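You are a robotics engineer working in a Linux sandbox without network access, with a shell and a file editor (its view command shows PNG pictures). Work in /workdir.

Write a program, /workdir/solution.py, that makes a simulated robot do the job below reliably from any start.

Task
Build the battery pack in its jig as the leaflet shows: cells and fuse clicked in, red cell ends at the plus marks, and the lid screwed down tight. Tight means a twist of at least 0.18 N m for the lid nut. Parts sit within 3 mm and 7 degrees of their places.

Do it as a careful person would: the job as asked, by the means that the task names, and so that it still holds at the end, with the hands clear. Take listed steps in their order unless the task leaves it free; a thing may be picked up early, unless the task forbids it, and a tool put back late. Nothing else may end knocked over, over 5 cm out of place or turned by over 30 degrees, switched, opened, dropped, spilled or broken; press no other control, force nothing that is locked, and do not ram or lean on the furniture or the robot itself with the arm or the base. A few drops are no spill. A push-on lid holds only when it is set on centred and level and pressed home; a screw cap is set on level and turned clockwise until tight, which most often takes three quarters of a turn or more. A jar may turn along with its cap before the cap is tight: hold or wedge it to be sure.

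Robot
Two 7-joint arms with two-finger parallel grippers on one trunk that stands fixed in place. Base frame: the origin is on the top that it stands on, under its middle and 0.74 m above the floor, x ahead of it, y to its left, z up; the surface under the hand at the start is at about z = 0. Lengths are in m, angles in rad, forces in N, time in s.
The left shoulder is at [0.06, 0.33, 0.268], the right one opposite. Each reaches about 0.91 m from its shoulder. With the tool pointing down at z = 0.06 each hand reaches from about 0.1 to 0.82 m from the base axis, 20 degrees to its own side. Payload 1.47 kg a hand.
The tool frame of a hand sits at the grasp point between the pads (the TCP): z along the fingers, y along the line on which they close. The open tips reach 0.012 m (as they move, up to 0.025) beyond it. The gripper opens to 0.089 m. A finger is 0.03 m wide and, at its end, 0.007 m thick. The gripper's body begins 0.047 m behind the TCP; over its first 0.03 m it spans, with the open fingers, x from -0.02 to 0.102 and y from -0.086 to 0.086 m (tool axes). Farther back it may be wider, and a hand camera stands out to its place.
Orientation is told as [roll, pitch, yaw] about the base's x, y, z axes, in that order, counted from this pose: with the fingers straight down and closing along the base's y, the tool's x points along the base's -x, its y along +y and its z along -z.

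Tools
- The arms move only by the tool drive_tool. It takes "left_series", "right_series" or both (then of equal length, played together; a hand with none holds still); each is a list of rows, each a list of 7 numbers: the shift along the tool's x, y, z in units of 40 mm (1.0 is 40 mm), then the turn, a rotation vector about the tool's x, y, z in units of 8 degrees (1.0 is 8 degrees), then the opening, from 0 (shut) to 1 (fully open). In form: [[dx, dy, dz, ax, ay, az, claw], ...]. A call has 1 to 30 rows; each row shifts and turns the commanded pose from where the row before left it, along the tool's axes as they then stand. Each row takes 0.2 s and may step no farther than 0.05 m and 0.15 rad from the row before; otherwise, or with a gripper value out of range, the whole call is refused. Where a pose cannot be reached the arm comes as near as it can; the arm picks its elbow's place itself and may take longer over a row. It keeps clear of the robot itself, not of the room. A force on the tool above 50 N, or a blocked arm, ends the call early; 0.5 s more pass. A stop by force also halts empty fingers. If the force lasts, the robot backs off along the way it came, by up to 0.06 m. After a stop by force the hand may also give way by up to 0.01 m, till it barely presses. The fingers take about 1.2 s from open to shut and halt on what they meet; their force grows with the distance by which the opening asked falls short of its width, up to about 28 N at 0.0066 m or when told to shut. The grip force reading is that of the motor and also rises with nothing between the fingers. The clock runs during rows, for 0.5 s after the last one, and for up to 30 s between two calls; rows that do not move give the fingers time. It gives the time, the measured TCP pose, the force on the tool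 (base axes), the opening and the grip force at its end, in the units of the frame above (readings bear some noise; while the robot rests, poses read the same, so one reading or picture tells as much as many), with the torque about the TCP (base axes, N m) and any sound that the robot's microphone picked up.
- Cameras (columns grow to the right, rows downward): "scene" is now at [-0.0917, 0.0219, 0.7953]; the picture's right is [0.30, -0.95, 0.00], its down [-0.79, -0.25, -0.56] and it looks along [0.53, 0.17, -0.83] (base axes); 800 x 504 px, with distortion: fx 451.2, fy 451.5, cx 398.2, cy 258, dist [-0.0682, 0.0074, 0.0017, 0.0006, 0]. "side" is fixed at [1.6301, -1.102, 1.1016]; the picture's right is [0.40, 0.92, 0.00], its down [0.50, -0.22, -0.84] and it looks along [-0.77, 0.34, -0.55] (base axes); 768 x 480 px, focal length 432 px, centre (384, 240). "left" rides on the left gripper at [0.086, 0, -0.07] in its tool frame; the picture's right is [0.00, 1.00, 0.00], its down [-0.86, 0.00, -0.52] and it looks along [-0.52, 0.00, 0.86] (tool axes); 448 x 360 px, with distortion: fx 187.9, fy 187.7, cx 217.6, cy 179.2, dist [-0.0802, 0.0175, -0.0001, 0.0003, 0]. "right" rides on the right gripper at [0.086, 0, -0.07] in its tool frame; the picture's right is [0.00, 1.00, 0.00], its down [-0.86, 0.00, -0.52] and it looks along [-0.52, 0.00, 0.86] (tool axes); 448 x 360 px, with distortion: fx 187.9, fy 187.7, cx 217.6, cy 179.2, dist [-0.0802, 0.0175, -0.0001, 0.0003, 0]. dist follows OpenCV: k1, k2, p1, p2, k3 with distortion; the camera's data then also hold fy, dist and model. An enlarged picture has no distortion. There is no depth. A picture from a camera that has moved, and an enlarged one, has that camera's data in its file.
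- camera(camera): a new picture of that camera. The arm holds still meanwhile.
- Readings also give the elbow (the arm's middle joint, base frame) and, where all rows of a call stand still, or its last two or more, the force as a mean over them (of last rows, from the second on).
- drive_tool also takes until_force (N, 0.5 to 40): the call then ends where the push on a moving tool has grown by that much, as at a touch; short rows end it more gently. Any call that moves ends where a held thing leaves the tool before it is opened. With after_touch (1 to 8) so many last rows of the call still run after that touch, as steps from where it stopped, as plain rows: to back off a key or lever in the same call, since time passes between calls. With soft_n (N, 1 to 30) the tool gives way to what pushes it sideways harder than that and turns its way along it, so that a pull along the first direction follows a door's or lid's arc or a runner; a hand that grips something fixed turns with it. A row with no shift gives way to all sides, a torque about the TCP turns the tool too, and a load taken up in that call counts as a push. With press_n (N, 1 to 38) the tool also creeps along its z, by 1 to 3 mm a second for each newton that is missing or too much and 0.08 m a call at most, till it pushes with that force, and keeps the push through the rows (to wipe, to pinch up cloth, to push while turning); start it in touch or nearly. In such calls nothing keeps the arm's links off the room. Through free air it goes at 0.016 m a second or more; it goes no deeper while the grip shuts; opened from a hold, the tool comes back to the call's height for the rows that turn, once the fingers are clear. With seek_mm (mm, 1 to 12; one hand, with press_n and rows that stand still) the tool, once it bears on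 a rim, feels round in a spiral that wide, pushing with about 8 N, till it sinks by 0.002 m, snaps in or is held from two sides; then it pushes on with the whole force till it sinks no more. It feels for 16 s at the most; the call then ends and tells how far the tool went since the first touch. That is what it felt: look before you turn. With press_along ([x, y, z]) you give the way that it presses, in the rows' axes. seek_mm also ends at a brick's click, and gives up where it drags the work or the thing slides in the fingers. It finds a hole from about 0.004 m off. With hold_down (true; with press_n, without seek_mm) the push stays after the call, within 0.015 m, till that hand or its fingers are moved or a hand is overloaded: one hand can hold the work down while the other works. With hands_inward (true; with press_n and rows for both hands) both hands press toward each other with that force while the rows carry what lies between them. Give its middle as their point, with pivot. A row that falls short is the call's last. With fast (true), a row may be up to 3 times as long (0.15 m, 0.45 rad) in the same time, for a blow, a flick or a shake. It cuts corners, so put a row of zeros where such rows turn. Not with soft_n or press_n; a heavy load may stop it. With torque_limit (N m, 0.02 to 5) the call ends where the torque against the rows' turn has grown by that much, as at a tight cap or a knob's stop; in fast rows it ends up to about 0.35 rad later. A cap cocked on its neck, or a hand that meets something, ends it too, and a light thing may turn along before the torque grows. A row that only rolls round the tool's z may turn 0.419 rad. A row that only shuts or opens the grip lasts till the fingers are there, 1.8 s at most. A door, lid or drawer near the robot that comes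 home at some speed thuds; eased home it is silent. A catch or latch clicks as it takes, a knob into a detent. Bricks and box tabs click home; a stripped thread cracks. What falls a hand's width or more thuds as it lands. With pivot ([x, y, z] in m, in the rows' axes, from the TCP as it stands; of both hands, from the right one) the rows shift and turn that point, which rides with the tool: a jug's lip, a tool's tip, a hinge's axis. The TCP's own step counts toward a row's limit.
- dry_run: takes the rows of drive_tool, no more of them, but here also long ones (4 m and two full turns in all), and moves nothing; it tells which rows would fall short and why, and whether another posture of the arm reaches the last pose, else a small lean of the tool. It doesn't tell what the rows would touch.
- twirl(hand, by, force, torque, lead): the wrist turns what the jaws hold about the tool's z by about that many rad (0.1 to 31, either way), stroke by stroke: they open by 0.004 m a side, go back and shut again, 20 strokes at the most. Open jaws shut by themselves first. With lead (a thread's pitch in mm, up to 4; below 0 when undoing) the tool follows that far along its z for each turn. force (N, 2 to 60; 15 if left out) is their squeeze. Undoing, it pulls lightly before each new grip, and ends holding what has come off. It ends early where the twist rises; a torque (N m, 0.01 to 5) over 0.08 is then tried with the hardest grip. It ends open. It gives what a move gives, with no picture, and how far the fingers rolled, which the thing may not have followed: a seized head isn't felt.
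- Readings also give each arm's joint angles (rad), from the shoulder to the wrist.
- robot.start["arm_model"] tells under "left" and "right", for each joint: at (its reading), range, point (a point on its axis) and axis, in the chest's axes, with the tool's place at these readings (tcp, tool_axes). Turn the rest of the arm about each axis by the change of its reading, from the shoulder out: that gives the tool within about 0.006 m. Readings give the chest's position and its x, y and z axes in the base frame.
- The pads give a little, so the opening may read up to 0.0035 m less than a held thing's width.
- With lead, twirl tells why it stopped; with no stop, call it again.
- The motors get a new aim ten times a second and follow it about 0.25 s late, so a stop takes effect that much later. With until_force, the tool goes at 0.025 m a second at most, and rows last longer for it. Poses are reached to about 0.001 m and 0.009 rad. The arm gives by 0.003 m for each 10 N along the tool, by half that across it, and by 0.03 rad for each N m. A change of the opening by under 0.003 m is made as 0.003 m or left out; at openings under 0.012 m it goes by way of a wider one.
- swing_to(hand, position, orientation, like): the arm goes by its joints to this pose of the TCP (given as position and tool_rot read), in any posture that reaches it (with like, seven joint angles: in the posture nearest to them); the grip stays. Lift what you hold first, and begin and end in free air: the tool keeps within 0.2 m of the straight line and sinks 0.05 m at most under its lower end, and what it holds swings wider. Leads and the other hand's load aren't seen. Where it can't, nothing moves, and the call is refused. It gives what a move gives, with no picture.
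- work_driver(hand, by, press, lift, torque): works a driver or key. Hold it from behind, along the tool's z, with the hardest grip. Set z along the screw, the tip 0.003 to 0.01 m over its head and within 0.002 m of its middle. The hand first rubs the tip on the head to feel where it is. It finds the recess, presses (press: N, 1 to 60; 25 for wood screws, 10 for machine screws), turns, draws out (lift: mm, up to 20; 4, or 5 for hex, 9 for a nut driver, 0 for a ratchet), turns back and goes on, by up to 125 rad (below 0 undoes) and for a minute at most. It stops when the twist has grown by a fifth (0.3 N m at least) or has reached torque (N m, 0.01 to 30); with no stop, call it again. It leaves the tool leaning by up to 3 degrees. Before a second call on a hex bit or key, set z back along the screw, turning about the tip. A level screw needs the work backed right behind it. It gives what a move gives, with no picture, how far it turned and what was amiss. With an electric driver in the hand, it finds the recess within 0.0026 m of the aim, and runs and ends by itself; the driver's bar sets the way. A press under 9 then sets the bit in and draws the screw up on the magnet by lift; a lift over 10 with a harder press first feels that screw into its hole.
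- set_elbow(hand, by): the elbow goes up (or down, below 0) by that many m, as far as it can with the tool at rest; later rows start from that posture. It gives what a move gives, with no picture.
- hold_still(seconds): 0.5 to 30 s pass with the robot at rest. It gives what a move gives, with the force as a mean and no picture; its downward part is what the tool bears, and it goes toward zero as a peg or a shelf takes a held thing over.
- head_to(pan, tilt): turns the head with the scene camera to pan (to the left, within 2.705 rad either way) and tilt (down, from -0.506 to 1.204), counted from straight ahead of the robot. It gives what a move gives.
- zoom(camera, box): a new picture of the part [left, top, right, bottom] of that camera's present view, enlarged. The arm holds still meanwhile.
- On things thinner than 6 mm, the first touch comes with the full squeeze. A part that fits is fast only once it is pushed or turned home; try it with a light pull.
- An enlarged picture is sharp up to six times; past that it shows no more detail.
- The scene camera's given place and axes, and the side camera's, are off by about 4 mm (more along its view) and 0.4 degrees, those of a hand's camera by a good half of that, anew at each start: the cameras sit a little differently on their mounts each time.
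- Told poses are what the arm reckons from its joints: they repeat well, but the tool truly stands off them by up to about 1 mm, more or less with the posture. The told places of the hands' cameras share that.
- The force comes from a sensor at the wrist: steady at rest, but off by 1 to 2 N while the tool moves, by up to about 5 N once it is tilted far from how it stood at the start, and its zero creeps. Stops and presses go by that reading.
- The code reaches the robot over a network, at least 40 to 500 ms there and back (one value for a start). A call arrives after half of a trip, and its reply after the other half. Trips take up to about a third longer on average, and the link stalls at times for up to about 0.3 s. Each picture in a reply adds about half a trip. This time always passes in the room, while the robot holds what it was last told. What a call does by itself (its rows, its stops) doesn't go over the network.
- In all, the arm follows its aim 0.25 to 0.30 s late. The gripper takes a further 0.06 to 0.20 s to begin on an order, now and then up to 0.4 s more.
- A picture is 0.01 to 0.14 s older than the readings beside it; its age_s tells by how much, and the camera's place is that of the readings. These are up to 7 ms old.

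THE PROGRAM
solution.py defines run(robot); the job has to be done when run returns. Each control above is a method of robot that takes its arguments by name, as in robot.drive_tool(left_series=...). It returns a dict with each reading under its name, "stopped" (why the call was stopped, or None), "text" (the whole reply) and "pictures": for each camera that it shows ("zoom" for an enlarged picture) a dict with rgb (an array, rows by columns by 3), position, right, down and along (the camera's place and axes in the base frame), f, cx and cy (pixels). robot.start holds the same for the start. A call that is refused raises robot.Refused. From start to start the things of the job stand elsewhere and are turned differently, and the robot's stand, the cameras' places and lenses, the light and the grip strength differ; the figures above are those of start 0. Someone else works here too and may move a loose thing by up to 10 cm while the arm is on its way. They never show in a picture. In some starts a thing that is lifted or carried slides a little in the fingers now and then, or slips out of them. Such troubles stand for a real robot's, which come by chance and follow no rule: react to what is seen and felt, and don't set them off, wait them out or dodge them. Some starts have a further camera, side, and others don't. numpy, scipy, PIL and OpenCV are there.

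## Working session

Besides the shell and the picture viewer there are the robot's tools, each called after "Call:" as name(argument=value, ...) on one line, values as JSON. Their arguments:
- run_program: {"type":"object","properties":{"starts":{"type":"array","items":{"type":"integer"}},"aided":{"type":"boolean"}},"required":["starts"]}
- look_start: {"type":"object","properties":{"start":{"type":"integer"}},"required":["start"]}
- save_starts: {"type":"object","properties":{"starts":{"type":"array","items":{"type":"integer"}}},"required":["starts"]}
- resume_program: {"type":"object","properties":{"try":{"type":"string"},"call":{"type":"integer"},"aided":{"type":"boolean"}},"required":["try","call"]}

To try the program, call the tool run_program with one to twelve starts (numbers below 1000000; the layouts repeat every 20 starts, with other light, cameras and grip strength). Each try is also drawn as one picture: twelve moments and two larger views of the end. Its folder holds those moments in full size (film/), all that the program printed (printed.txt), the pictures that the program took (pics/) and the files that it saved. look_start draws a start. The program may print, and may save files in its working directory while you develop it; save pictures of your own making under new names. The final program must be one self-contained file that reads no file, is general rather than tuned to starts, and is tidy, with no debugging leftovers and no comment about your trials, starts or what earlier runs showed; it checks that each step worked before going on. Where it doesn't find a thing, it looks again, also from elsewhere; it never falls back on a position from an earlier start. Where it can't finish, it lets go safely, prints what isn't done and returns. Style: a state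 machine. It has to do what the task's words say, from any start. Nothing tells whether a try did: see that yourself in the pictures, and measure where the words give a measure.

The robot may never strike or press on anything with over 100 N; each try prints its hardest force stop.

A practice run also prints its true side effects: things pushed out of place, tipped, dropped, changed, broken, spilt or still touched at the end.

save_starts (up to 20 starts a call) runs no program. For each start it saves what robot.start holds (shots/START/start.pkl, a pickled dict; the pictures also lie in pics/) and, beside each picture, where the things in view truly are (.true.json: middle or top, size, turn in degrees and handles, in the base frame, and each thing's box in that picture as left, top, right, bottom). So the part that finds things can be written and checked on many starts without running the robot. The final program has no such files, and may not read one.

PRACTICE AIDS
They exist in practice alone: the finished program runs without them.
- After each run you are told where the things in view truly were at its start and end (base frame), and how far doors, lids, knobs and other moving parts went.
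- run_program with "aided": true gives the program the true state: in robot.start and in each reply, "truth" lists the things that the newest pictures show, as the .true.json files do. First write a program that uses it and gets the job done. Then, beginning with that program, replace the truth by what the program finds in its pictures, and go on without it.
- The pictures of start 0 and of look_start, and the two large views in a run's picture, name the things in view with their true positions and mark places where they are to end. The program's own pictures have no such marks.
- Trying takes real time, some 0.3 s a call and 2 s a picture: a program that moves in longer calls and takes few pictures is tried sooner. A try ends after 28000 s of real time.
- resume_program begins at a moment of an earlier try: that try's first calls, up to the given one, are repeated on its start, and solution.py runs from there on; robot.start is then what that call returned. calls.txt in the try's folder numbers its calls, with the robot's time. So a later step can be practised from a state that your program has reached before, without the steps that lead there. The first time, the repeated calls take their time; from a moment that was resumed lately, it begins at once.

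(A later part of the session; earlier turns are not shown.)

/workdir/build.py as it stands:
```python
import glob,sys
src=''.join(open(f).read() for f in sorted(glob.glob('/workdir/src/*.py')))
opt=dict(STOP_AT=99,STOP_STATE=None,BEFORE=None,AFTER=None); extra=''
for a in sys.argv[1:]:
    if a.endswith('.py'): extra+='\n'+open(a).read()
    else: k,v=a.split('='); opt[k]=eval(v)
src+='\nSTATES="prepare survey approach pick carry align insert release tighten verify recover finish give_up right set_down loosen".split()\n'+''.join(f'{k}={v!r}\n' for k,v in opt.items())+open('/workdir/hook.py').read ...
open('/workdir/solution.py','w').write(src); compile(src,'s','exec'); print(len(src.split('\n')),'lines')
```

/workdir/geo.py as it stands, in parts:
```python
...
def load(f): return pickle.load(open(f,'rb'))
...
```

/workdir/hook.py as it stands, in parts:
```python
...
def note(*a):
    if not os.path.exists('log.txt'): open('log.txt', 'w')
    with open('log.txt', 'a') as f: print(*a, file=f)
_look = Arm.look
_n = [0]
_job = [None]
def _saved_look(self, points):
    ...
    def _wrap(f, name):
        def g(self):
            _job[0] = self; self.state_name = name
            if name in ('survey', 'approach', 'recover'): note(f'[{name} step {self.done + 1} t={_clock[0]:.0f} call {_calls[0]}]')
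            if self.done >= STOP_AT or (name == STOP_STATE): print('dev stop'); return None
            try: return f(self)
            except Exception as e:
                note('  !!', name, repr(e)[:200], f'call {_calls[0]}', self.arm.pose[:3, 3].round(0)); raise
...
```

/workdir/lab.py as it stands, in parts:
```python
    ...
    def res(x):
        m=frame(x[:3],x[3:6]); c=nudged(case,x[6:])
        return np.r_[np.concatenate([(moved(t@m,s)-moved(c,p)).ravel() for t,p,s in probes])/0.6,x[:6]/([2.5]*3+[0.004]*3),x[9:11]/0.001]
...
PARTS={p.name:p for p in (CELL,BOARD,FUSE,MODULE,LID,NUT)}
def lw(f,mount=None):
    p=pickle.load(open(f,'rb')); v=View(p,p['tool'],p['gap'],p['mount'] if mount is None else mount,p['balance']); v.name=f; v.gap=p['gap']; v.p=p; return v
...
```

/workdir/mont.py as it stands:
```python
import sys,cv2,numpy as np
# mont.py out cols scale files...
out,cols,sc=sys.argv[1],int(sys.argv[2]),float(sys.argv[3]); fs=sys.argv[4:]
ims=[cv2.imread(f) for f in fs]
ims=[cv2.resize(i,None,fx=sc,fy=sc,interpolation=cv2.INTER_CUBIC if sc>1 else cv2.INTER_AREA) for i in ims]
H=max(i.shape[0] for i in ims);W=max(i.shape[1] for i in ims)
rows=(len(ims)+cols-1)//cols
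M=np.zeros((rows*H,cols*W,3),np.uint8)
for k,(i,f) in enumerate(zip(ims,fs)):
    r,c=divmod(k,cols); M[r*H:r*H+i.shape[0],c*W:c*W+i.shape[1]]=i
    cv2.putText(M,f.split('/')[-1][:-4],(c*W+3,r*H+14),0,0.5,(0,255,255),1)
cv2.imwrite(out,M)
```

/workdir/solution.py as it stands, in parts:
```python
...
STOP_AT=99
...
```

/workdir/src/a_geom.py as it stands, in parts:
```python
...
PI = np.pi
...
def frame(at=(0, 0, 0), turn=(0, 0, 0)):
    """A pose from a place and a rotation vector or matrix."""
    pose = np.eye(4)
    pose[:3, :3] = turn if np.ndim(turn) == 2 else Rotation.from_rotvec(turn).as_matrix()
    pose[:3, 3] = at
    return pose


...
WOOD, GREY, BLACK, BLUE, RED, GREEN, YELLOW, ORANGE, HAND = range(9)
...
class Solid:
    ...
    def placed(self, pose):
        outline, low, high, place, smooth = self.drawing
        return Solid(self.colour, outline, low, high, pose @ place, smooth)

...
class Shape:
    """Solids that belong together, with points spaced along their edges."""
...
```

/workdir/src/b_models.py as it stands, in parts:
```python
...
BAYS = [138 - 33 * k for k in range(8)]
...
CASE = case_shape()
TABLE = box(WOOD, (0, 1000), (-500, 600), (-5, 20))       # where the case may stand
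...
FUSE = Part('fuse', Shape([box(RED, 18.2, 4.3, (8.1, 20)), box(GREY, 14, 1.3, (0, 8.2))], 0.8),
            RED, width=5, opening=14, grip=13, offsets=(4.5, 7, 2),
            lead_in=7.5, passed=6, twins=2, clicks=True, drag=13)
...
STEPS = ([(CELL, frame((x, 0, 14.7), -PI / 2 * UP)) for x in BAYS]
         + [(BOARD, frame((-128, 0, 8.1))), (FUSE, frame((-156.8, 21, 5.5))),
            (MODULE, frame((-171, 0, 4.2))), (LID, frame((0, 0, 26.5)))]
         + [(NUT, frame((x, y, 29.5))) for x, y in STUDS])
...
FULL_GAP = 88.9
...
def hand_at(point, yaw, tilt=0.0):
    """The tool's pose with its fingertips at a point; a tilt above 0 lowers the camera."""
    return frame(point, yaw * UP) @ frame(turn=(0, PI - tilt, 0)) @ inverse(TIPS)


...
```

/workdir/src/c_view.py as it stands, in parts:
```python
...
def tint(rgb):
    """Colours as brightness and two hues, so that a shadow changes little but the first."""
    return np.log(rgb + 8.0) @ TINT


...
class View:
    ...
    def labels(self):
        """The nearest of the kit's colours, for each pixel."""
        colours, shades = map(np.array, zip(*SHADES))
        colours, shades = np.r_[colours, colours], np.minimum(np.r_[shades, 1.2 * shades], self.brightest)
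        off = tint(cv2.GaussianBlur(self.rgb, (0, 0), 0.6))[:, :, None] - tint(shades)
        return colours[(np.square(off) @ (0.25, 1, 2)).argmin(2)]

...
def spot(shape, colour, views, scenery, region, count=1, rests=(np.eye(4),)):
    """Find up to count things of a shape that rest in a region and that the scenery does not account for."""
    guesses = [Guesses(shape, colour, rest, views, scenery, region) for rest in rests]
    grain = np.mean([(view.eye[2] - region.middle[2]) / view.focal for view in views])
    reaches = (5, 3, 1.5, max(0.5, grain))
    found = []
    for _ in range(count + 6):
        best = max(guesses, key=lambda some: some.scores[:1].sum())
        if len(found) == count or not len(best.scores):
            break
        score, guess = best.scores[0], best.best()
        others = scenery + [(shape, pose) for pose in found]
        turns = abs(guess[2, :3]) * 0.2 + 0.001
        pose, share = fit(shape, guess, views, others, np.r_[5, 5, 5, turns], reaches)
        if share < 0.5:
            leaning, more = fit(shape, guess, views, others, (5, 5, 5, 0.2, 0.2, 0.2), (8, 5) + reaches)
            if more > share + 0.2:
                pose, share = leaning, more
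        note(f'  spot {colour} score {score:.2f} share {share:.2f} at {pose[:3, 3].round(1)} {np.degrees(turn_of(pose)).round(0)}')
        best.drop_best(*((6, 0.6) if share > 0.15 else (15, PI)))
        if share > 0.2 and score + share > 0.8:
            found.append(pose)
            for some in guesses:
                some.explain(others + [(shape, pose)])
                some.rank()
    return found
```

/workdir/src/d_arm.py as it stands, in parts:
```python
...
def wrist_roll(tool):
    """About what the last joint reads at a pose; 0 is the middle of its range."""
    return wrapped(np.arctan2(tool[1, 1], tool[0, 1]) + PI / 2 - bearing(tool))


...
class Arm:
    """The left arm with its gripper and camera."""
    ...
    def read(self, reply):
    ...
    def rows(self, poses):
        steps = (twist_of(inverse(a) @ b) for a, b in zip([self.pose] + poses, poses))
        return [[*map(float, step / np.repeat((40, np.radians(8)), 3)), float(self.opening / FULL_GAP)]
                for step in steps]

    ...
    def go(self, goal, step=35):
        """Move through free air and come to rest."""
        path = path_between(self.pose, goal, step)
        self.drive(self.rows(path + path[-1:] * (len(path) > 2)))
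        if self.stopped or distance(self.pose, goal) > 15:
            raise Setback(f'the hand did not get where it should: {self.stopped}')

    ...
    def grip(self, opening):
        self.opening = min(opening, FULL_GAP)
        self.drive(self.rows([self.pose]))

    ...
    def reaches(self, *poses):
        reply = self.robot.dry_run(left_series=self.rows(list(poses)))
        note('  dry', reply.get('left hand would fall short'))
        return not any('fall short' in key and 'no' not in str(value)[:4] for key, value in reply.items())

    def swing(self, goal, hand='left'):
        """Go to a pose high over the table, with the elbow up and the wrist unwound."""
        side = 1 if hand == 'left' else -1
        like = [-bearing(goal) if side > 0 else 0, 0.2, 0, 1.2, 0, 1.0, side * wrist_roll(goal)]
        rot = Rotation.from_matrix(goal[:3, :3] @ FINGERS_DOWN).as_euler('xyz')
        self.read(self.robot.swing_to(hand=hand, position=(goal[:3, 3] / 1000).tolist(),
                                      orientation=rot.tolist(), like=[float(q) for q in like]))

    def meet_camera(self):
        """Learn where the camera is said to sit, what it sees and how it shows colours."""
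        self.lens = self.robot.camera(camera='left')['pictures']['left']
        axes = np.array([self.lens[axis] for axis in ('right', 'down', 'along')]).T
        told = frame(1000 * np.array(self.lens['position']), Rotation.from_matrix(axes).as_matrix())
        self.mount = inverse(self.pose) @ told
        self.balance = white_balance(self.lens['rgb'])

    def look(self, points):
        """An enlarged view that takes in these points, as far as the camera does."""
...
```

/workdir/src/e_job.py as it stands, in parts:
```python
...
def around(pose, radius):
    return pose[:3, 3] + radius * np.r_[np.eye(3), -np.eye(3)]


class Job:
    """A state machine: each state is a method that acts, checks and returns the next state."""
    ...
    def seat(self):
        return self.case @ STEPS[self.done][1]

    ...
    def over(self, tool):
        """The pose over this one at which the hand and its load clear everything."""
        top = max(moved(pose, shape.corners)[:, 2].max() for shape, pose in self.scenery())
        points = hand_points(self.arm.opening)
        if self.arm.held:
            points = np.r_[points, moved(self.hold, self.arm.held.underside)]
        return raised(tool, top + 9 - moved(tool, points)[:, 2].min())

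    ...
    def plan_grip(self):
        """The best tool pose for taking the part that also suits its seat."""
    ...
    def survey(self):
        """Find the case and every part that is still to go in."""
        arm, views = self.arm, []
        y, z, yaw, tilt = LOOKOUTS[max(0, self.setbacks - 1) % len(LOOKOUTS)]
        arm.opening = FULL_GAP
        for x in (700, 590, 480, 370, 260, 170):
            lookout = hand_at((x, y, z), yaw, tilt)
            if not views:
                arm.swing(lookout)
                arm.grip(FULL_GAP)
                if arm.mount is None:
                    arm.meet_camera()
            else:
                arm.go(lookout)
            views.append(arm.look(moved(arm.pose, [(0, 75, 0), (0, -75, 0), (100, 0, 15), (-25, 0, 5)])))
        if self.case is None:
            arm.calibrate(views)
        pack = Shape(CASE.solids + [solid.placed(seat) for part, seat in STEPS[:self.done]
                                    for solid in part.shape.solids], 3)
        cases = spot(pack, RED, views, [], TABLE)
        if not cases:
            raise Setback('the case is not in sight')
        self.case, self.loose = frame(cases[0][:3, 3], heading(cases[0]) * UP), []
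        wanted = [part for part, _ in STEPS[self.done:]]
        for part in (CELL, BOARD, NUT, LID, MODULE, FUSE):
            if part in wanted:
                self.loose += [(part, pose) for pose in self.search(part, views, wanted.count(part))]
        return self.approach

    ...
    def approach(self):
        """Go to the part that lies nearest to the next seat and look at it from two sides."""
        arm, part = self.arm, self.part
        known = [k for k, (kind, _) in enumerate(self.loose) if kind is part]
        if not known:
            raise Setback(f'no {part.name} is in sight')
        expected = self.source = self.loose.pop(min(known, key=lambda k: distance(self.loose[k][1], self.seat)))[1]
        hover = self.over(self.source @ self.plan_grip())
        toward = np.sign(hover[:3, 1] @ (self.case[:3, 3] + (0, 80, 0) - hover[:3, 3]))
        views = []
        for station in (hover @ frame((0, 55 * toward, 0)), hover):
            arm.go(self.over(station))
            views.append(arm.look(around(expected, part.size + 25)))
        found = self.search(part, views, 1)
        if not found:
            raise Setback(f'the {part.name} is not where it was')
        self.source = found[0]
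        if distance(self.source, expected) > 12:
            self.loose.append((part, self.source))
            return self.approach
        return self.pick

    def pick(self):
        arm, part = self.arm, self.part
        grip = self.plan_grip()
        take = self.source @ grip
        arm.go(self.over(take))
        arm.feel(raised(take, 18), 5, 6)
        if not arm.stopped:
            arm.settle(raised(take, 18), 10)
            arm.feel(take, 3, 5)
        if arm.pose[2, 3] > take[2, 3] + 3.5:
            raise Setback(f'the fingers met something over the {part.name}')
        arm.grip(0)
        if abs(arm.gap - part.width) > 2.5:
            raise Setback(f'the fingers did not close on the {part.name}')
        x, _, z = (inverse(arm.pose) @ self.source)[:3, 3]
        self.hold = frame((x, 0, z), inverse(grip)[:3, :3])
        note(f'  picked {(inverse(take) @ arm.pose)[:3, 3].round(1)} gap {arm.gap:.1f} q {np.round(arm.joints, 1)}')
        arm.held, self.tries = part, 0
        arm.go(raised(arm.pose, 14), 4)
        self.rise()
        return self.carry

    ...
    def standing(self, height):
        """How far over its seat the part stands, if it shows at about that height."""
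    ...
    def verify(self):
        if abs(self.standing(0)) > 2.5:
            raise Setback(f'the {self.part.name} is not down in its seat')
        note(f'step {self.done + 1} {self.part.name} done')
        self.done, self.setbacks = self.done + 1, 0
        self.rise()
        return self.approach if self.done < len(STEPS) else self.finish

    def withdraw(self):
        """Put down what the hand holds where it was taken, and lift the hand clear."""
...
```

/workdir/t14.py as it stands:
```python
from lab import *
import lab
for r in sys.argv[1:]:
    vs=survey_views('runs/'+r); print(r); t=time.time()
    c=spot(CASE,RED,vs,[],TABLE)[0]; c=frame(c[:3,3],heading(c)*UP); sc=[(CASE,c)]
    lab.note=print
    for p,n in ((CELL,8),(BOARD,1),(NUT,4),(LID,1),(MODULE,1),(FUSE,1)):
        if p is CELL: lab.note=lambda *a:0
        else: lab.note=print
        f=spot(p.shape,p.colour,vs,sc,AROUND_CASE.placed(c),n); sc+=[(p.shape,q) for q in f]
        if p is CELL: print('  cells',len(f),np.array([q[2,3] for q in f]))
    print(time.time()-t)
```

```bash
cd /workdir; python3 - <<'E'
s=open('src/c_view.py').read()
s=s.replace('''        colours, shades = np.r_[colours, colours], np.minimum(np.r_[shades, 1.2 * shades], self.brightest)
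''','')
s=s.replace("- tint(shades)","- tint(np.minimum(shades, self.brightest))")
s=s.replace("          (YELLOW","          (ORANGE, (215, 112, 62)), (WOOD, (170, 140, 100)), (YELLOW")
open('src/c_view.py','w').write(s)
E
python3 t14.py  019_start2 019_start5 019_start19 | grep -v "cells 8"
```

```text
019_start2
  spot 4 score 0.86 share 0.47 at [477.5 151.    8.9] [ 0. -0. -0.]
  spot 5 score 0.72 share 0.42 at [231.8 106.2  13.1] [0. 0. 0.]
  spot 7 score 0.81 share 0.56 at [243.1 331.9   7.7] [  0.  -0. -91.]
  spot 7 score 0.79 share 0.56 at [180.5 266.7   7.3] [  0.  -0. -38.]
  spot 7 score 0.78 share 0.46 at [242.5 266.9   7.1] [  0.   0. 167.]
  spot 7 score 0.78 share 0.47 at [180.8 331.6   7.9] [   0.    0. -157.]
  spot 2 score 0.78 share 0.53 at [487.6 302.7   9.6] [ -0.  -0. 180.]
  spot 2 score 0.82 share 0.33 at [217.8 186.6  10.1] [ 0.  0. -2.]
  spot 4 score 0.91 share 0.35 at [166.7 106.    7.2] [  -0.    0. -179.]
34.54730153083801
019_start5
  spot 4 score 0.88 share 0.51 at [476.9 150.4   8.3] [-0.  0.  0.]
  spot 5 score 0.83 share 0.49 at [232.  104.7  14.5] [ 0. -0.  0.]
  spot 7 score 0.81 share 0.53 at [241.  329.3   8.2] [ 0. -0. 30.]
  spot 7 score 0.79 share 0.57 at [179.4 264.5   8.5] [ -0.   0. -57.]
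  spot 7 score 0.78 share 0.49 at [241.4 264.3   7.9] [  0.  -0. 173.]
  spot 7 score 0.78 share 0.57 at [179.  329.3   7.5] [ -0.  -0. 176.]
  spot 2 score 0.94 share 0.51 at [485.9 300.1  15.6] [ -0.  -0. 180.]
  spot 2 score 0.72 share 0.32 at [216.7 183.3   7.9] [-0. -0. -4.]
  spot 4 score 0.92 share 0.76 at [165.5 102.5   7.6] [ -10.  -10. -179.]
35.78932523727417
019_start19
  spot 4 score 0.82 share 0.51 at [476.6 151.3   8.9] [0. 0. 0.]
  spot 5 score 0.70 share 0.59 at [232.3 106.6  16.1] [0. 0. 0.]
  spot 7 score 0.81 share 0.71 at [241.4 330.7  10. ] [ 0. -0. 23.]
  spot 7 score 0.79 share 0.81 at [179.8 265.8   9.6] [  0.   0. -52.]
  spot 7 score 0.79 share 0.74 at [179.6 330.4  10.2] [  0.  -0. -73.]
  spot 7 score 0.78 share 0.71 at [241.6 265.9   9.8] [ -0.  -0. -41.]
  spot 2 score 0.94 share 0.53 at [485.8 301.1  16.5] [ -0.  -0. 180.]
  spot 2 score 0.82 share 0.24 at [217.8 187.6  11.6] [-0. -0. 11.]
  spot 4 score 0.94 share 0.57 at [167.5 106.3  10.7] [  0.   0. 179.]
36.3555428981781
```

```bash
cd /workdir; python3 - <<'E'
s=open('hook.py').read()
s=s.replace("            if self.done >= STOP_AT or","            _rec[0] += name == 'recover'\n            if _rec[0] > MAX_REC or self.done >= STOP_AT or")
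s=s.replace("_n = [0]\n","_n = [0]; _rec = [0]\n")
open('hook.py','w').write(s)
s=open('build.py').read()
s=s.replace("STOP_AT=99,","STOP_AT=99,MAX_REC=99,")
open('build.py','w').write(s)
s=open('src/c_view.py').read()
s=s.replace("        if share < 0.5:\n","        if share < 0.5 and shape is not FUSE.shape:\n")
open('src/c_view.py','w').write(s)
s=open('src/d_arm.py').read()
s=s.replace("""        note('  dry', reply.get('left hand would fall short'))
""","""        if 'short' in reply['text'] and 'no row' not in reply['text']: note('  dry', {k: v for k, v in reply.items() if k != 'pictures'})
""")
open('src/d_arm.py','w').write(s)
E
cat > x_empty.py <<'E'
def AFTER(job):
    arm=job.arm; job.state_name='empty'
    try: job.withdraw()
    except Exception as e: print(e)
    print({k:v for k,v in job.robot.dry_run(left_series=arm.rows([hand_at((500,200,200),PI),hand_at((1100,200,50),PI)])).items() if k!='pictures'})
    print({k:v for k,v in job.robot.dry_run(left_series=arm.rows([hand_at((500,200,200),PI)])).items() if k!='pictures'})
E
python3 build.py MAX_REC=1 x_empty.py
```

```text
1124 lines
```

Call:
run_program(starts=[7])

```text
start 7: the program ran to its end; ended at 605 s after 482 calls; force stops 0; side effects: none; picture: runs/020_start7/film.png
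truly, at the start (base frame, m): protection board middle [0.232, 0.105, 0.023], turned 180.0 degrees; output module middle [0.213, 0.185, 0.019], turned -180.0 degrees; battery case lid middle [0.487, 0.3, 0.031], turned -180.0 degrees; pack cell middle [0.747, 0.334, 0.017], turned -90.0 degrees; pack cell middle [0.747, 0.297, 0.017], turned 90.0 degrees; pack cell middle [0.747, 0.26, 0.017], turned 90.0 degrees; pack cell middle [0.747, 0.223, 0.017], turned -90.0 degrees; pack cell middle [0.747, 0.186, 0.017], turned 90.0 degrees; pack cell middle [0.747, 0.149, 0.017], turned -90.0 degrees; pack cell middle [0.747, 0.112, 0.017], turned -90.0 degrees; pack cell middle [0.747, 0.075, 0.017], turned 90.0 degrees; pack fuse middle [0.167, 0.105, 0.02], turned -180.0 degrees; lid nut middle [0.242, 0.33, 0.016], turned -180.0 degrees; lid nut middle [0.18, 0.33, 0.016], turned -180.0 degrees; lid nut middle [0.242, 0.265, 0.016], turned -180.0 degrees; lid nut middle [0.18, 0.265, 0.016], turned -180.0 degrees
truly, at the end (base frame, m): protection board middle [0.35, 0.149, 0.024], turned 180.0 degrees; output module middle [0.304, 0.149, 0.023], turned -180.0 degrees; battery case lid middle [0.478, 0.149, 0.05], turned -180.0 degrees; pack cell middle [0.385, 0.149, 0.023], turned 180.0 degrees; pack cell middle [0.418, 0.149, 0.023], turned -180.0 degrees; pack cell middle [0.451, 0.149, 0.024], turned -180.0 degrees; pack cell middle [0.484, 0.149, 0.024], turned -180.0 degrees; pack cell middle [0.55, 0.149, 0.023], turned -179.0 degrees; pack cell middle [0.616, 0.149, 0.023], turned 180.0 degrees; pack cell middle [0.583, 0.149, 0.023], turned -180.0 degrees; pack cell middle [0.517, 0.149, 0.023], turned -180.0 degrees; pack fuse middle [0.321, 0.17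, 0.024], turned 0.0 degrees; lid nut middle [0.242, 0.33, 0.016], turned -180.0 degrees; lid nut middle [0.18, 0.33, 0.016], turned -180.0 degrees; lid nut middle [0.242, 0.265, 0.016], turned -180.0 degrees; lid nut middle [0.18, 0.265, 0.016], turned -180.0 degrees
step 12: the lid is not down in its seat
step 12: the case is not in sight
dev stop
{'stopped': None, 'text': 'left hand would fall short: row 2 (row 2: the arm is stretched; short by 0.352 m and 0.0 rad; no clear posture reaches the last pose from here)', 'left hand would fall short': 'row 2 (row 2: the arm is stretched; short by 0.352 m and 0.0 rad; no clear posture reaches the last pose from here)'}
{'stopped': None, 'text': 'every row is in reach', 'every row is in reach': ''}
clock 600.2 calls 482 pictures 60
```

```bash
cd /workdir; sed -n '/approach step 2/,$p' runs/020_start7/log.txt | cut -c1-170; ls runs/020_start7/out/*.jpg | tail -26 | xargs -n1 basename | tr '\n' ' '
```

```text
[approach step 2 t=93 call 51]
  spot 3 score 0.95 share 0.71 at [746.9 112.1  16.6] [ 0. -0.  0.]
  picked [ 0.  -0.3  0.1] gap 18.4 q [ 0.4  1.  -0.1  1.2 -0.   0.8  0.3]
  held [-0.2  0.  -0.5  3.4  3.1] share 0.87
  case [ 0.2 -0.1  0.7  1.1] share 0.65
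  in 9.9:0 8.8:-0 7.0:0 6.6:3 6.1:5 4.9:6 2.6:5 -0.1:4 [0.4 0.1] True
  case [ 0.4 -0.1 -0.   0.8] share 0.66
  stands [ 0.2 -0.   0.1] share 0.66
step 2 cell done
[approach step 3 t=131 call 79]
  spot 3 score 0.97 share 0.68 at [746.8 185.9  15.7] [ -0.  -0. 180.]
  picked [-0.5 -0.4 -0.5] gap 18.4 q [ 0.2  0.9 -0.   1.3 -0.   0.8  0.2]
  held [ 0.1 -0.   0.2 -1.3  1.4] share 0.79
  case [ 0.1  0.3 -0.2 -3. ] share 0.74
  in 8.8:0 7.6:0 6.7:3 5.9:6 4.9:7 4.8:11 2.2:7 -0.2:7 [0.4 0.1] True
  case [ 0.2 -0.3  0.1 -0.8] share 0.70
  stands [-0.   0.1 -0.5] share 0.69
step 3 cell done
[approach step 4 t=179 call 121]
  spot 3 score 0.97 share 0.69 at [746.8  75.1  15.5] [ -0.  -0. 180.]
  picked [-0.3 -0.2  0.4] gap 18.4 q [ 0.4  1.  -0.   1.  -0.   0.9  0.4]
  held [ 0.4  0.  -0.2  3.4  1. ] share 0.77
  case [ 0.1  0.4  0.1 -1.4] share 0.72
  in 9.7:0 7.5:0 7.0:1 6.5:5 5.5:7 5.4:11 3.2:8 -0.6:5 [ 0.2 -0.3] True
  case [ 0.3 -0.2  0.2 -0.1] share 0.66
  stands [ 0.1  0.1 -1. ] share 0.73
step 4 cell done
[approach step 5 t=224 call 159]
  spot 3 score 0.95 share 0.75 at [746.8 223.   16.1] [ 0. -0.  0.]
  picked [-0.5 -0.6  0.1] gap 18.4 q [ 0.2  0.9 -0.   1.4  0.   0.7  0.2]
  held [-0.3  0.1  0.   0.5  3.2] share 0.89
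  case [-0.3 -0.4  0.3  1.1] share 0.59
  in 10.3:0 7.9:0 6.9:1 6.0:4 5.4:6 3.8:6 0.6:3 [0.1 0.4] True
  case [ 0.1 -0.1  0.1  0.4] share 0.60
  stands [-0.1 -0.1  1. ] share 0.69
step 5 cell done
[approach step 6 t=261 call 188]
  spot 3 score 0.97 share 0.61 at [747.7 259.8  17.2] [  0.  -0. 180.]
  picked [-0.  -0.5 -0.3] gap 18.4 q [ 0.1  0.8 -0.   1.4  0.   0.7  0.1]
  held [ 0.9 -0.  -1.2  1.3 -0.1] share 0.74
  case [-0.1  0.2 -0.5 -0.2] share 0.67
  in 10.2:-0 8.4:-0 7.0:2 6.2:4 5.5:7 3.6:4 0.5:3 [0.2 0.3] True
  case [ 0.3 -0.2  0.1 -0.1] share 0.66
  stands [ 0.2  0.1 -0.7] share 0.73
step 6 cell done
[approach step 7 t=309 call 230]
  spot 3 score 0.95 share 0.64 at [747.8 297.1  17. ] [  0.  -0. 180.]
  picked [-0.1 -0.3  0. ] gap 18.4 q [ 0.1  0.8 -0.   1.4  0.   0.7  0. ]
  held [ 1.  -0.1 -1.2  3.5  0.5] share 0.72
  case [-0.   0.1 -0.  -0.5] share 0.72
  in 10.8:0 9.1:0 6.9:2 6.3:4 5.4:6 3.9:6 1.7:4 0.9:7 0.6:14 0.5:15 -0.4:18 -1.9:18 [ 0.2 -0.3] True
  case [-0.1 -0.2  0.1  0.9] share 0.68
  stands [-0.2  0.3 -0.4] share 0.65
step 7 cell done
[approach step 8 t=358 call 271]
  spot 3 score 0.95 share 0.80 at [746.3 334.4  15.4] [0. 0. 0.]
  picked [ 0.4 -0.2  0.6] gap 18.4 q [ 0.   0.8 -0.   1.4  0.   0.7 -0. ]
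  held [0.2 0.2 0.5 2.9 1.7] share 0.91
  case [ 0.1  0.4  0.3 -1.2] share 0.60
  in 9.4:0 7.9:-0 6.7:2 5.7:5 4.6:6 1.8:4 -0.2:4 [0.1 0.1] True
  case [-0.   0.5 -0.4  3.1] share 0.57
  stands [-0.1  0.1 -0.1] share 0.72
step 8 cell done
[approach step 9 t=407 call 313]
  spot 5 score 0.74 share 0.74 at [231.6 104.9  14.9] [-0. -0.  0.]
  picked [-0.2 -0.2 -0.7] gap 22.0 q [-0.1 -0.5  1.1  2.9  0.8  0.6  0.4]
  held [0.  0.  0.  1.3 2.8] share 0.75
  case [-0.4 -1.   0.1  0.2] share 0.65
  in 2.6:-0 0.6:-0 -0.2:5 [0.4 0. ] False
  case [ 0.1  0.4  0.1 -0.4] share 0.69
  stands [ 0.2 -0.4 -0.7] share 0.68
step 9 protection board done
[approach step 10 t=447 call 349]
  spot 4 score 0.82 share 0.71 at [167.3 105.1   8.8] [  -0.    0. -180.]
  dry {'stopped': None, 'text': 'left hand would fall short: row 1, 2, 3, 4 (row 1: joint 2, 7 at its end (1 is at the shoulder); short by 0.002 m and 0.908 rad; another 
  picked [-0.2  0.3 -0.4] gap 5.2 q [ 0.7 -0.3  0.4  2.9  0.5  0.6 -2.4]
  held [-0.   0.1 -0.1  1.3  0. ] share 0.77
  case [0.1 0.4 0.1 0.2] share 0.68
  in 9.9:0 8.0:0 6.9:3 5.7:6 5.5:10 4.3:14 3.7:16 3.0:20 2.8:24 -0.7:21 [ 0.4 -1. ] True
  case [ 0.1  0.  -0.3  1.8] share 0.82
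  stands [ 1.3 -0.2  1.6] share 0.79
step 10 fuse done
[approach step 11 t=492 call 384]
  spot 2 score 0.77 share 0.60 at [217.2 185.    8.7] [0. 0. 1.]
  picked [-0.4 -0.1  0.3] gap 18.0 q [ 1.  -0.5 -0.4  3.1 -0.4  0.6  1. ]
  held [-1.6 -0.1 -1.  -8.8  0.3] share 0.68
  case [-0.3  0.2 -0.3  0.5] share 0.93
  in 2.7:0 0.7:1 0.3:4 [-0.3 -0.1] False
  case [0.7 0.1 0.3 0. ] share 0.72
  stands [ 1.7 -0.4  1.5] share 0.74
step 11 output module done
[approach step 12 t=533 call 422]
  spot 2 score 0.93 share 0.55 at [484.7 299.5  14.4] [  -0.    0. -180.]
  dry {'stopped': None, 'text': 'left hand would fall short: row 1, 2, 3, 4 (row 1: joint 7 at its end (1 is at the shoulder); short by 0.003 m and 2.251 rad; another pos
  dry {'stopped': None, 'text': 'left hand would fall short: row 1, 2, 3 (row 1: joint 7 at its end (1 is at the shoulder); short by 0.003 m and 2.251 rad; another postur
  dry {'stopped': None, 'text': 'left hand would fall short: row 3, 4 (row 3: joint 7 at its end (1 is at the shoulder); short by 0.103 m and 2.129 rad; another posture o
  dry {'stopped': None, 'text': 'left hand would fall short: row 1, 2, 3, 4 (row 1: joint 7 at its end (1 is at the shoulder); short by 0.005 m and 2.217 rad; another pos
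  dry {'stopped': None, 'text': 'left hand would fall short: row 1, 2, 3, 4 (row 1: joint 7 at its end (1 is at the shoulder); short by 0.003 m and 2.286 rad; another pos
  picked [ 0.5  0.1 -0.4] gap 14.0 q [-0.   0.2  0.1  2.4 -0.   0.6 -3. ]
  held [ 2.4 -0.1 -0.5 -1.5 -1. ] share 0.73
  case [-0.1 -0.9 -0.2 -2.4] share 0.39
  in 2.7:0 1.0:0 -1.1:0 -1.2:2 -1.2:10 [ 0.9 -0.6] False
  case [-0.4 -0.1  0.2  0.6] share 0.41
  stands [ 0.5  0.1 -3. ] share 0.84
  !! verify Setback('the lid is not down in its seat') call 464 [475. 149. 104.]
[recover step 12 t=578 call 464]
[survey step 12 t=583 call 467]
  !! survey Setback('the case is not in sight') call 480 [170. 147. 235.]
[recover step 12 t=600 call 480]
034_s8_approach.jpg 035_s8_approach.jpg 036_s8_align.jpg 037_s8_verify.jpg 038_s9_approach.jpg 039_s9_approach.jpg 040_s9_align.jpg 041_s9_verify.jpg 042_s10_approach.jpg 043_s10_approach.jpg 044_s10_align.jpg 045_s10_verify.jpg 046_s11_approach.jpg 047_s11_approach.jpg 048_s11_align.jpg 049_s11_verify.jpg 050_s12_approach.jpg 051_s12_approach.jpg 052_s12_align.jpg 053_s12_verify.jpg 054_s12_survey.jpg 055_s12_survey.jpg 056_s12_survey.jpg 057_s12_survey.jpg 058_s12_survey.jpg 059_s12_survey.jpg 
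```

```bash
cd /workdir; grep -n "dry" runs/020_start7/log.txt | cut -c1-420 | sed 's/.left hand would fall short.: .row.*//' ; tail -62 runs/020_start7/calls.txt | head -30 | cut -c1-200; python3 mont.py tmp/m.png 4 1.0 runs/020_start7/out/0{44,45,48,49,50,51,52,53,55,56,57,58}*.jpg
```

```text
103:  dry {'stopped': None, 'text': 'left hand would fall short: row 1, 2, 3, 4 (row 1: joint 2, 7 at its end (1 is at the shoulder); short by 0.002 m and 0.908 rad; another posture of the arm reaches the last pose)', 
122:  dry {'stopped': None, 'text': 'left hand would fall short: row 1, 2, 3, 4 (row 1: joint 7 at its end (1 is at the shoulder); short by 0.003 m and 2.251 rad; another posture of the arm reaches the last pose)', 
123:  dry {'stopped': None, 'text': 'left hand would fall short: row 1, 2, 3 (row 1: joint 7 at its end (1 is at the shoulder); short by 0.003 m and 2.251 rad; another posture of the arm reaches the last pose)', 
124:  dry {'stopped': None, 'text': 'left hand would fall short: row 3, 4 (row 3: joint 7 at its end (1 is at the shoulder); short by 0.103 m and 2.129 rad; another posture of the arm reaches the last pose)', 
125:  dry {'stopped': None, 'text': 'left hand would fall short: row 1, 2, 3, 4 (row 1: joint 7 at its end (1 is at the shoulder); short by 0.005 m and 2.217 rad; another posture of the arm reaches the last pose)', 
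126:  dry {'stopped': None, 'text': 'left hand would fall short: row 1, 2, 3, 4 (row 1: joint 7 at its end (1 is at the shoulder); short by 0.003 m and 2.286 rad; another posture of the arm reaches the last pose)', 
421 533.3 s drive_tool
422 533.5 s zoom
423 533.7 s dry_run
424 540.0 s drive_tool
425 540.1 s zoom
426 541.3 s drive_tool
427 541.4 s zoom
428 543.4 s dry_run
429 543.5 s dry_run
430 543.7 s dry_run
431 543.8 s dry_run
432 544.0 s dry_run
433 544.1 s dry_run
434 545.0 s drive_tool
435 545.9 s drive_tool
436 546.7 s drive_tool
437 547.6 s drive_tool
438 548.5 s drive_tool
439 549.4 s drive_tool
440 550.2 s drive_tool
441 552.1 s drive_tool
442 553.5 s drive_tool
443 555.2 s drive_tool
444 556.7 s drive_tool
445 558.8 s drive_tool
446 559.7 s drive_tool
447 559.8 s zoom
448 560.9 s drive_tool
449 561.8 s drive_tool
450 562.7 s drive_tool
```

View /workdir/tmp/m.png

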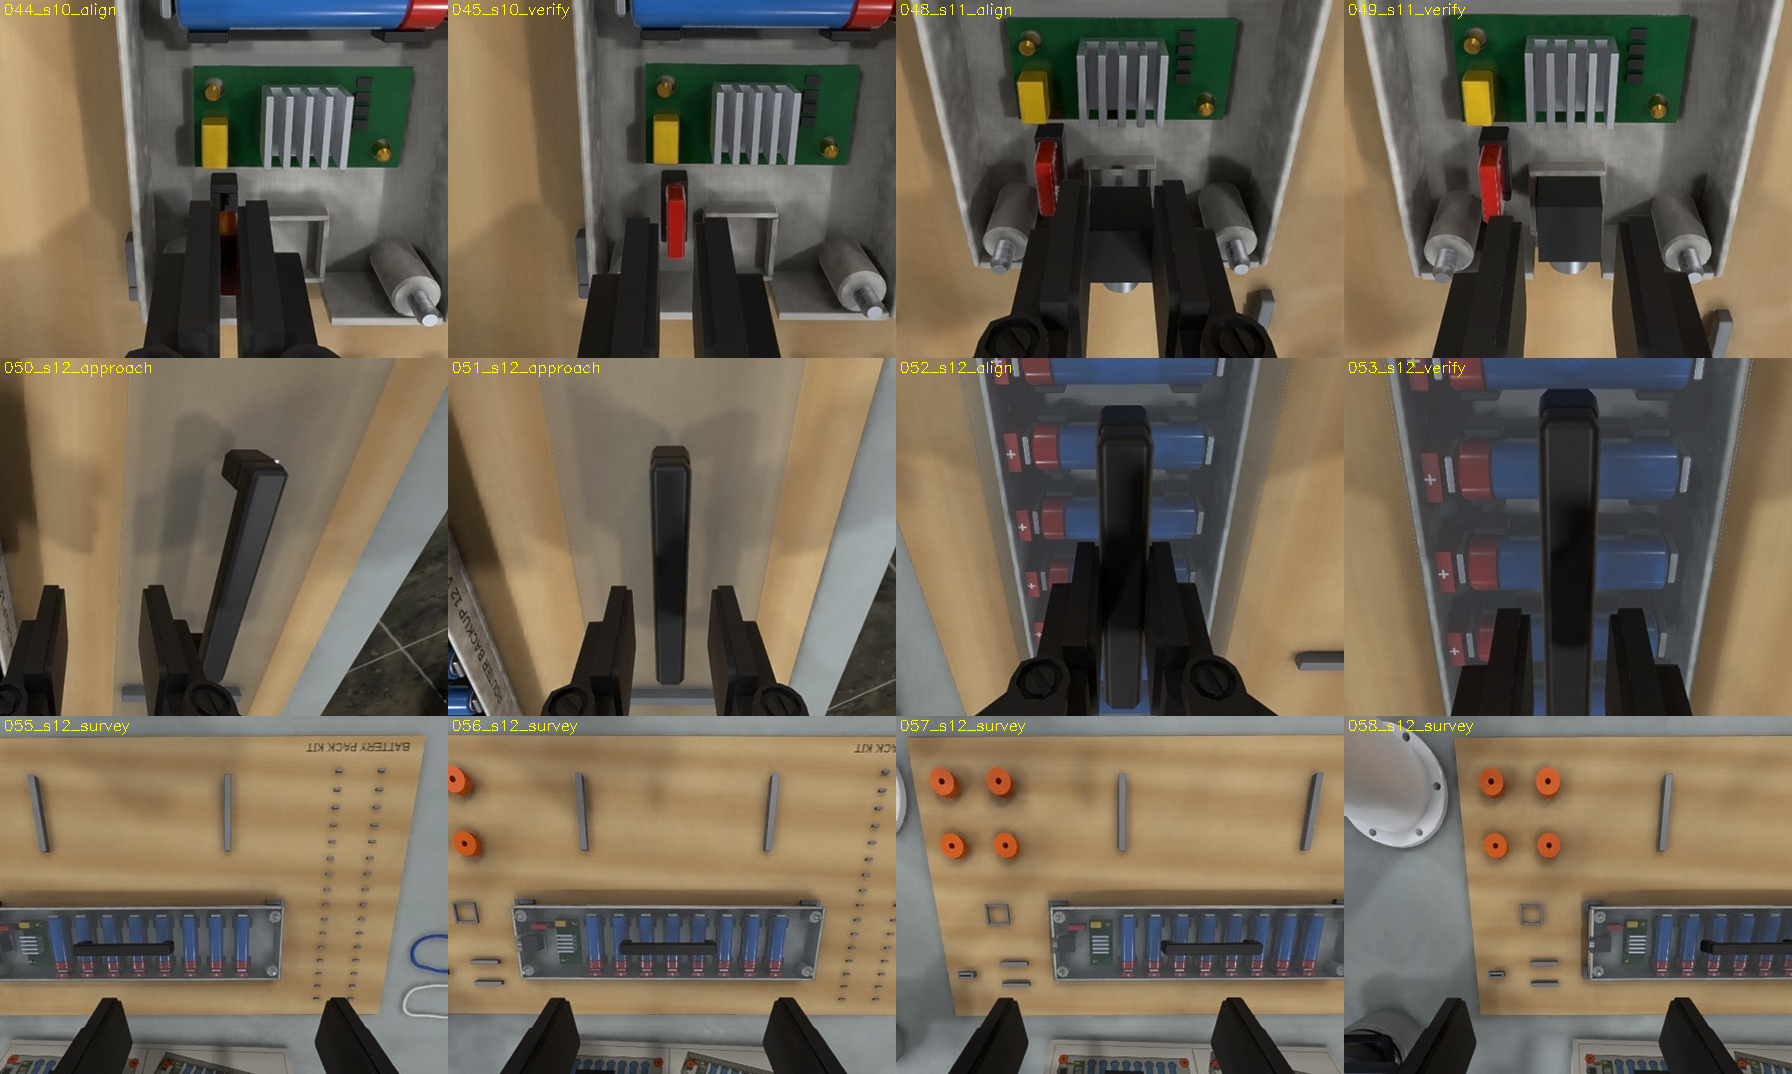

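```bash
cd /workdir; cat >> lab.py <<'E'
for f in sorted(glob.glob('/workdir/src/[d-e]*.py')): exec(compile(open(f).read(),f,'exec'))
def fake_job(v):
    j=Job.__new__(Job); a=j.arm=Arm.__new__(Arm); p=v.p
    a.pose,a.gap,a.opening,a.held,a.mount,a.balance=v.tool,p['gap'],p['gap'],None,p['mount'],p['balance']; a.reaches=lambda *x:True
    j.case,j.done,j.hold,j.source,j.setbacks,j.tries=p['case'],p['done'],p['hold'],p['source'],0,0; j.loose=[(PARTS[n],q) for n,q in p['loose']]
    return j
E
cat > t17.py <<'E'
from lab import *
v=lw('runs/020_start7/out/050_s12_approach.pkl'); j=fake_job(v)
print(j.source, [(p.name,q[:3,3]) for p,q in j.loose])
g=j.plan_grip(); print(j.source@g, wrist_roll(j.source@g), wrist_roll(j.seat@g), wrist_roll(v.tool))
E
python3 t17.py
```

```text
[[  1.     0.     0.   486.63]
 [ -0.     1.    -0.   300.57]
 [ -0.     0.     1.    12.8 ]
 [  0.     0.     0.     1.  ]] [('nut', array([241.78, 330.1 ,   7.53])), ('nut', array([180.  , 265.07,   7.74])), ('nut', array([241.76, 265.13,   7.26])), ('nut', array([179.94, 329.83,   8.14]))]
[[  1.    -0.    -0.   486.63]
 [ -0.    -1.     0.   300.57]
 [ -0.    -0.    -1.    55.8 ]
 [  0.     0.     0.     1.  ]] 0.06866582290454648 0.41153563440449137 -2.9394525933434847
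```

```bash
cd /workdir; python3 - <<'E'
s=open('src/e_job.py').read()
s=s.replace("        hover = self.over(self.source @ self.plan_grip())\n","        grip = self.plan_grip()\n        hover = self.over(self.source @ grip)\n")
s=s.replace("        if abs(self.standing(0)) > 2.5:\n","        if self.standing(0) > 3:\n")
s=s.replace("spot(pack, RED, views","spot(pack, RED if self.done < len(BAYS) else BLUE, views")
open('src/e_job.py','w').write(s)
s=open('src/d_arm.py').read()
i=s.index("        if 'short' in reply"); k=s.index("    def swing")
s=s[:i]+"""        if 'short' in reply['text']: note('  dry', reply['text'][26:150])
        return 'fall short' not in reply['text']

"""+s[k:]
open('src/d_arm.py','w').write(s)
E
cat > t18.py <<'E'
from lab import *
vs=[lw(f) for f in sorted(glob.glob('runs/020_start7/out/*s12_survey.pkl'))]
pack=Shape(CASE.solids+[s.placed(seat) for p,seat in STEPS[:12] for s in p.shape.solids],3)
for c in (RED,BLUE): spot(pack,c,vs,[],TABLE)
E
python3 t18.py
cat > x_resume.py <<'E'
# resume helper: restore what the job knew
import base64
def BEFORE(job):
    p=pickle.loads(base64.b64decode(KNOWN)); arm=job.arm; names={q.name:q for q,_ in STEPS}
    job.state_name='resume'; arm.meet_camera(); arm.mount,arm.balance=p['mount'],p['balance']; arm.opening=arm.gap
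    job.case,job.done,job.hold,job.source=p['case'],p['done']+SKIP,p['hold'],p['source']; job.loose=[(names[n],q) for n,q in p['loose']]
    if HELD: arm.held=job.part; arm.opening=0
    job.prepare=getattr(job,FIRST)
E
cat > mkres.py <<'E'
# usage: mkres.py pkl FIRST SKIP HELD -> tmp/res.py
import sys,pickle,base64
p=pickle.load(open(sys.argv[1],'rb')); p.pop('rgb')
open('/workdir/tmp/res.py','w').write(f"KNOWN={base64.b64encode(pickle.dumps(p))!r}\nFIRST={sys.argv[2]!r}\nSKIP={sys.argv[3]}\nHELD={sys.argv[4]}\n"+open('/workdir/x_resume.py').read())
E
cat > x_nests.py <<'E'
def AFTER(job):
    arm=job.arm; job.state_name='nests'
    job.withdraw(); arm.grip(FULL_GAP)
    for x,y in ((200,110),(215,185),(210,270),(390,300),(590,300),(740,300),(740,120)):
        for dy in (-40,40):
            arm.go(hand_at((x-20,y+dy,70),PI)); arm.look(around(frame((x,y,10)),65))
E
python3 mkres.py runs/020_start7/out/053_s12_verify.pkl verify 0 0; python3 build.py MAX_REC=1 tmp/res.py x_nests.py; grep -n "^46[0-5]" runs/020_start7/calls.txt
```

```text
  spot 3 score 0.26 share 0.40 at [478.1 149.6   7.7] [-0.  0.  0.]
  spot 3 score 0.16 share 0.40 at [478.  149.5   7.7] [-0.  0.  0.]
1138 lines
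460:460 573.8 s drive_tool
461:461 574.7 s drive_tool
462:462 576.3 s drive_tool
463:463 578.4 s drive_tool
464:464 578.5 s zoom
465:465 580.1 s drive_tool
```

Call:
resume_program(try="020_start7", call=463)

```text
start 7: the program crashed; ended at 1273 s after 290 calls; force stops 0; side effects: none; picture: runs/021_start7/film.png
truly, at the start (base frame, m): protection board middle [0.232, 0.105, 0.023], turned 180.0 degrees; output module middle [0.213, 0.185, 0.019], turned -180.0 degrees; battery case lid middle [0.487, 0.3, 0.031], turned -180.0 degrees; pack cell middle [0.747, 0.334, 0.017], turned -90.0 degrees; pack cell middle [0.747, 0.297, 0.017], turned 90.0 degrees; pack cell middle [0.747, 0.26, 0.017], turned 90.0 degrees; pack cell middle [0.747, 0.223, 0.017], turned -90.0 degrees; pack cell middle [0.747, 0.186, 0.017], turned 90.0 degrees; pack cell middle [0.747, 0.149, 0.017], turned -90.0 degrees; pack cell middle [0.747, 0.112, 0.017], turned -90.0 degrees; pack cell middle [0.747, 0.075, 0.017], turned 90.0 degrees; pack fuse middle [0.167, 0.105, 0.02], turned -180.0 degrees; lid nut middle [0.242, 0.33, 0.016], turned -180.0 degrees; lid nut middle [0.18, 0.33, 0.016], turned -180.0 degrees; lid nut middle [0.242, 0.265, 0.016], turned -180.0 degrees; lid nut middle [0.18, 0.265, 0.016], turned -180.0 degrees
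truly, at the end (base frame, m): protection board middle [0.349, 0.151, 0.024], turned -180.0 degrees; output module middle [0.303, 0.15, 0.023], turned -180.0 degrees; battery case lid middle [0.477, 0.15, 0.05], turned 180.0 degrees; pack cell middle [0.384, 0.15, 0.023], turned 180.0 degrees; pack cell middle [0.417, 0.15, 0.023], turned -180.0 degrees; pack cell middle [0.45, 0.15, 0.023], turned -180.0 degrees; pack cell middle [0.483, 0.15, 0.024], turned -180.0 degrees; pack cell middle [0.549, 0.15, 0.023], turned -179.0 degrees; pack cell middle [0.615, 0.15, 0.023], turned 180.0 degrees; pack cell middle [0.582, 0.15, 0.023], turned -180.0 degrees; pack cell middle [0.516, 0.15, 0.023], turned -180.0 degrees; pack fuse middle [0.321, 0.171, 0.024], turned 0.0 degrees; lid nut middle [0.653, 0.116, 0.045], turned 176.0 degrees; lid nut middle [0.301, 0.116, 0.045], turned 91.0 degrees; lid nut middle [0.301, 0.184, 0.045], turned -178.0 degrees; lid nut middle [0.653, 0.184, 0.045], turned -170.0 degrees
The pack is built.
Traceback (most recent call last):
  File "solution.py", line 1116, in run
    if AFTER: AFTER(job)
              ~~~~~^^^^^
  File "solution.py", line 1137, in AFTER
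    arm.go(hand_at((x-20,y+dy,70),PI)); arm.look(around(frame((x,y,10)),65))
    ~~~~~~^^^^^^^^^^^^^^^^^^^^^^^^^^^^
  File "solution.py", line 659, in go
    raise Setback(f'the hand did not get where it should: {self.stopped}')
<run_path>.Setback: the hand did not get where it should:
```

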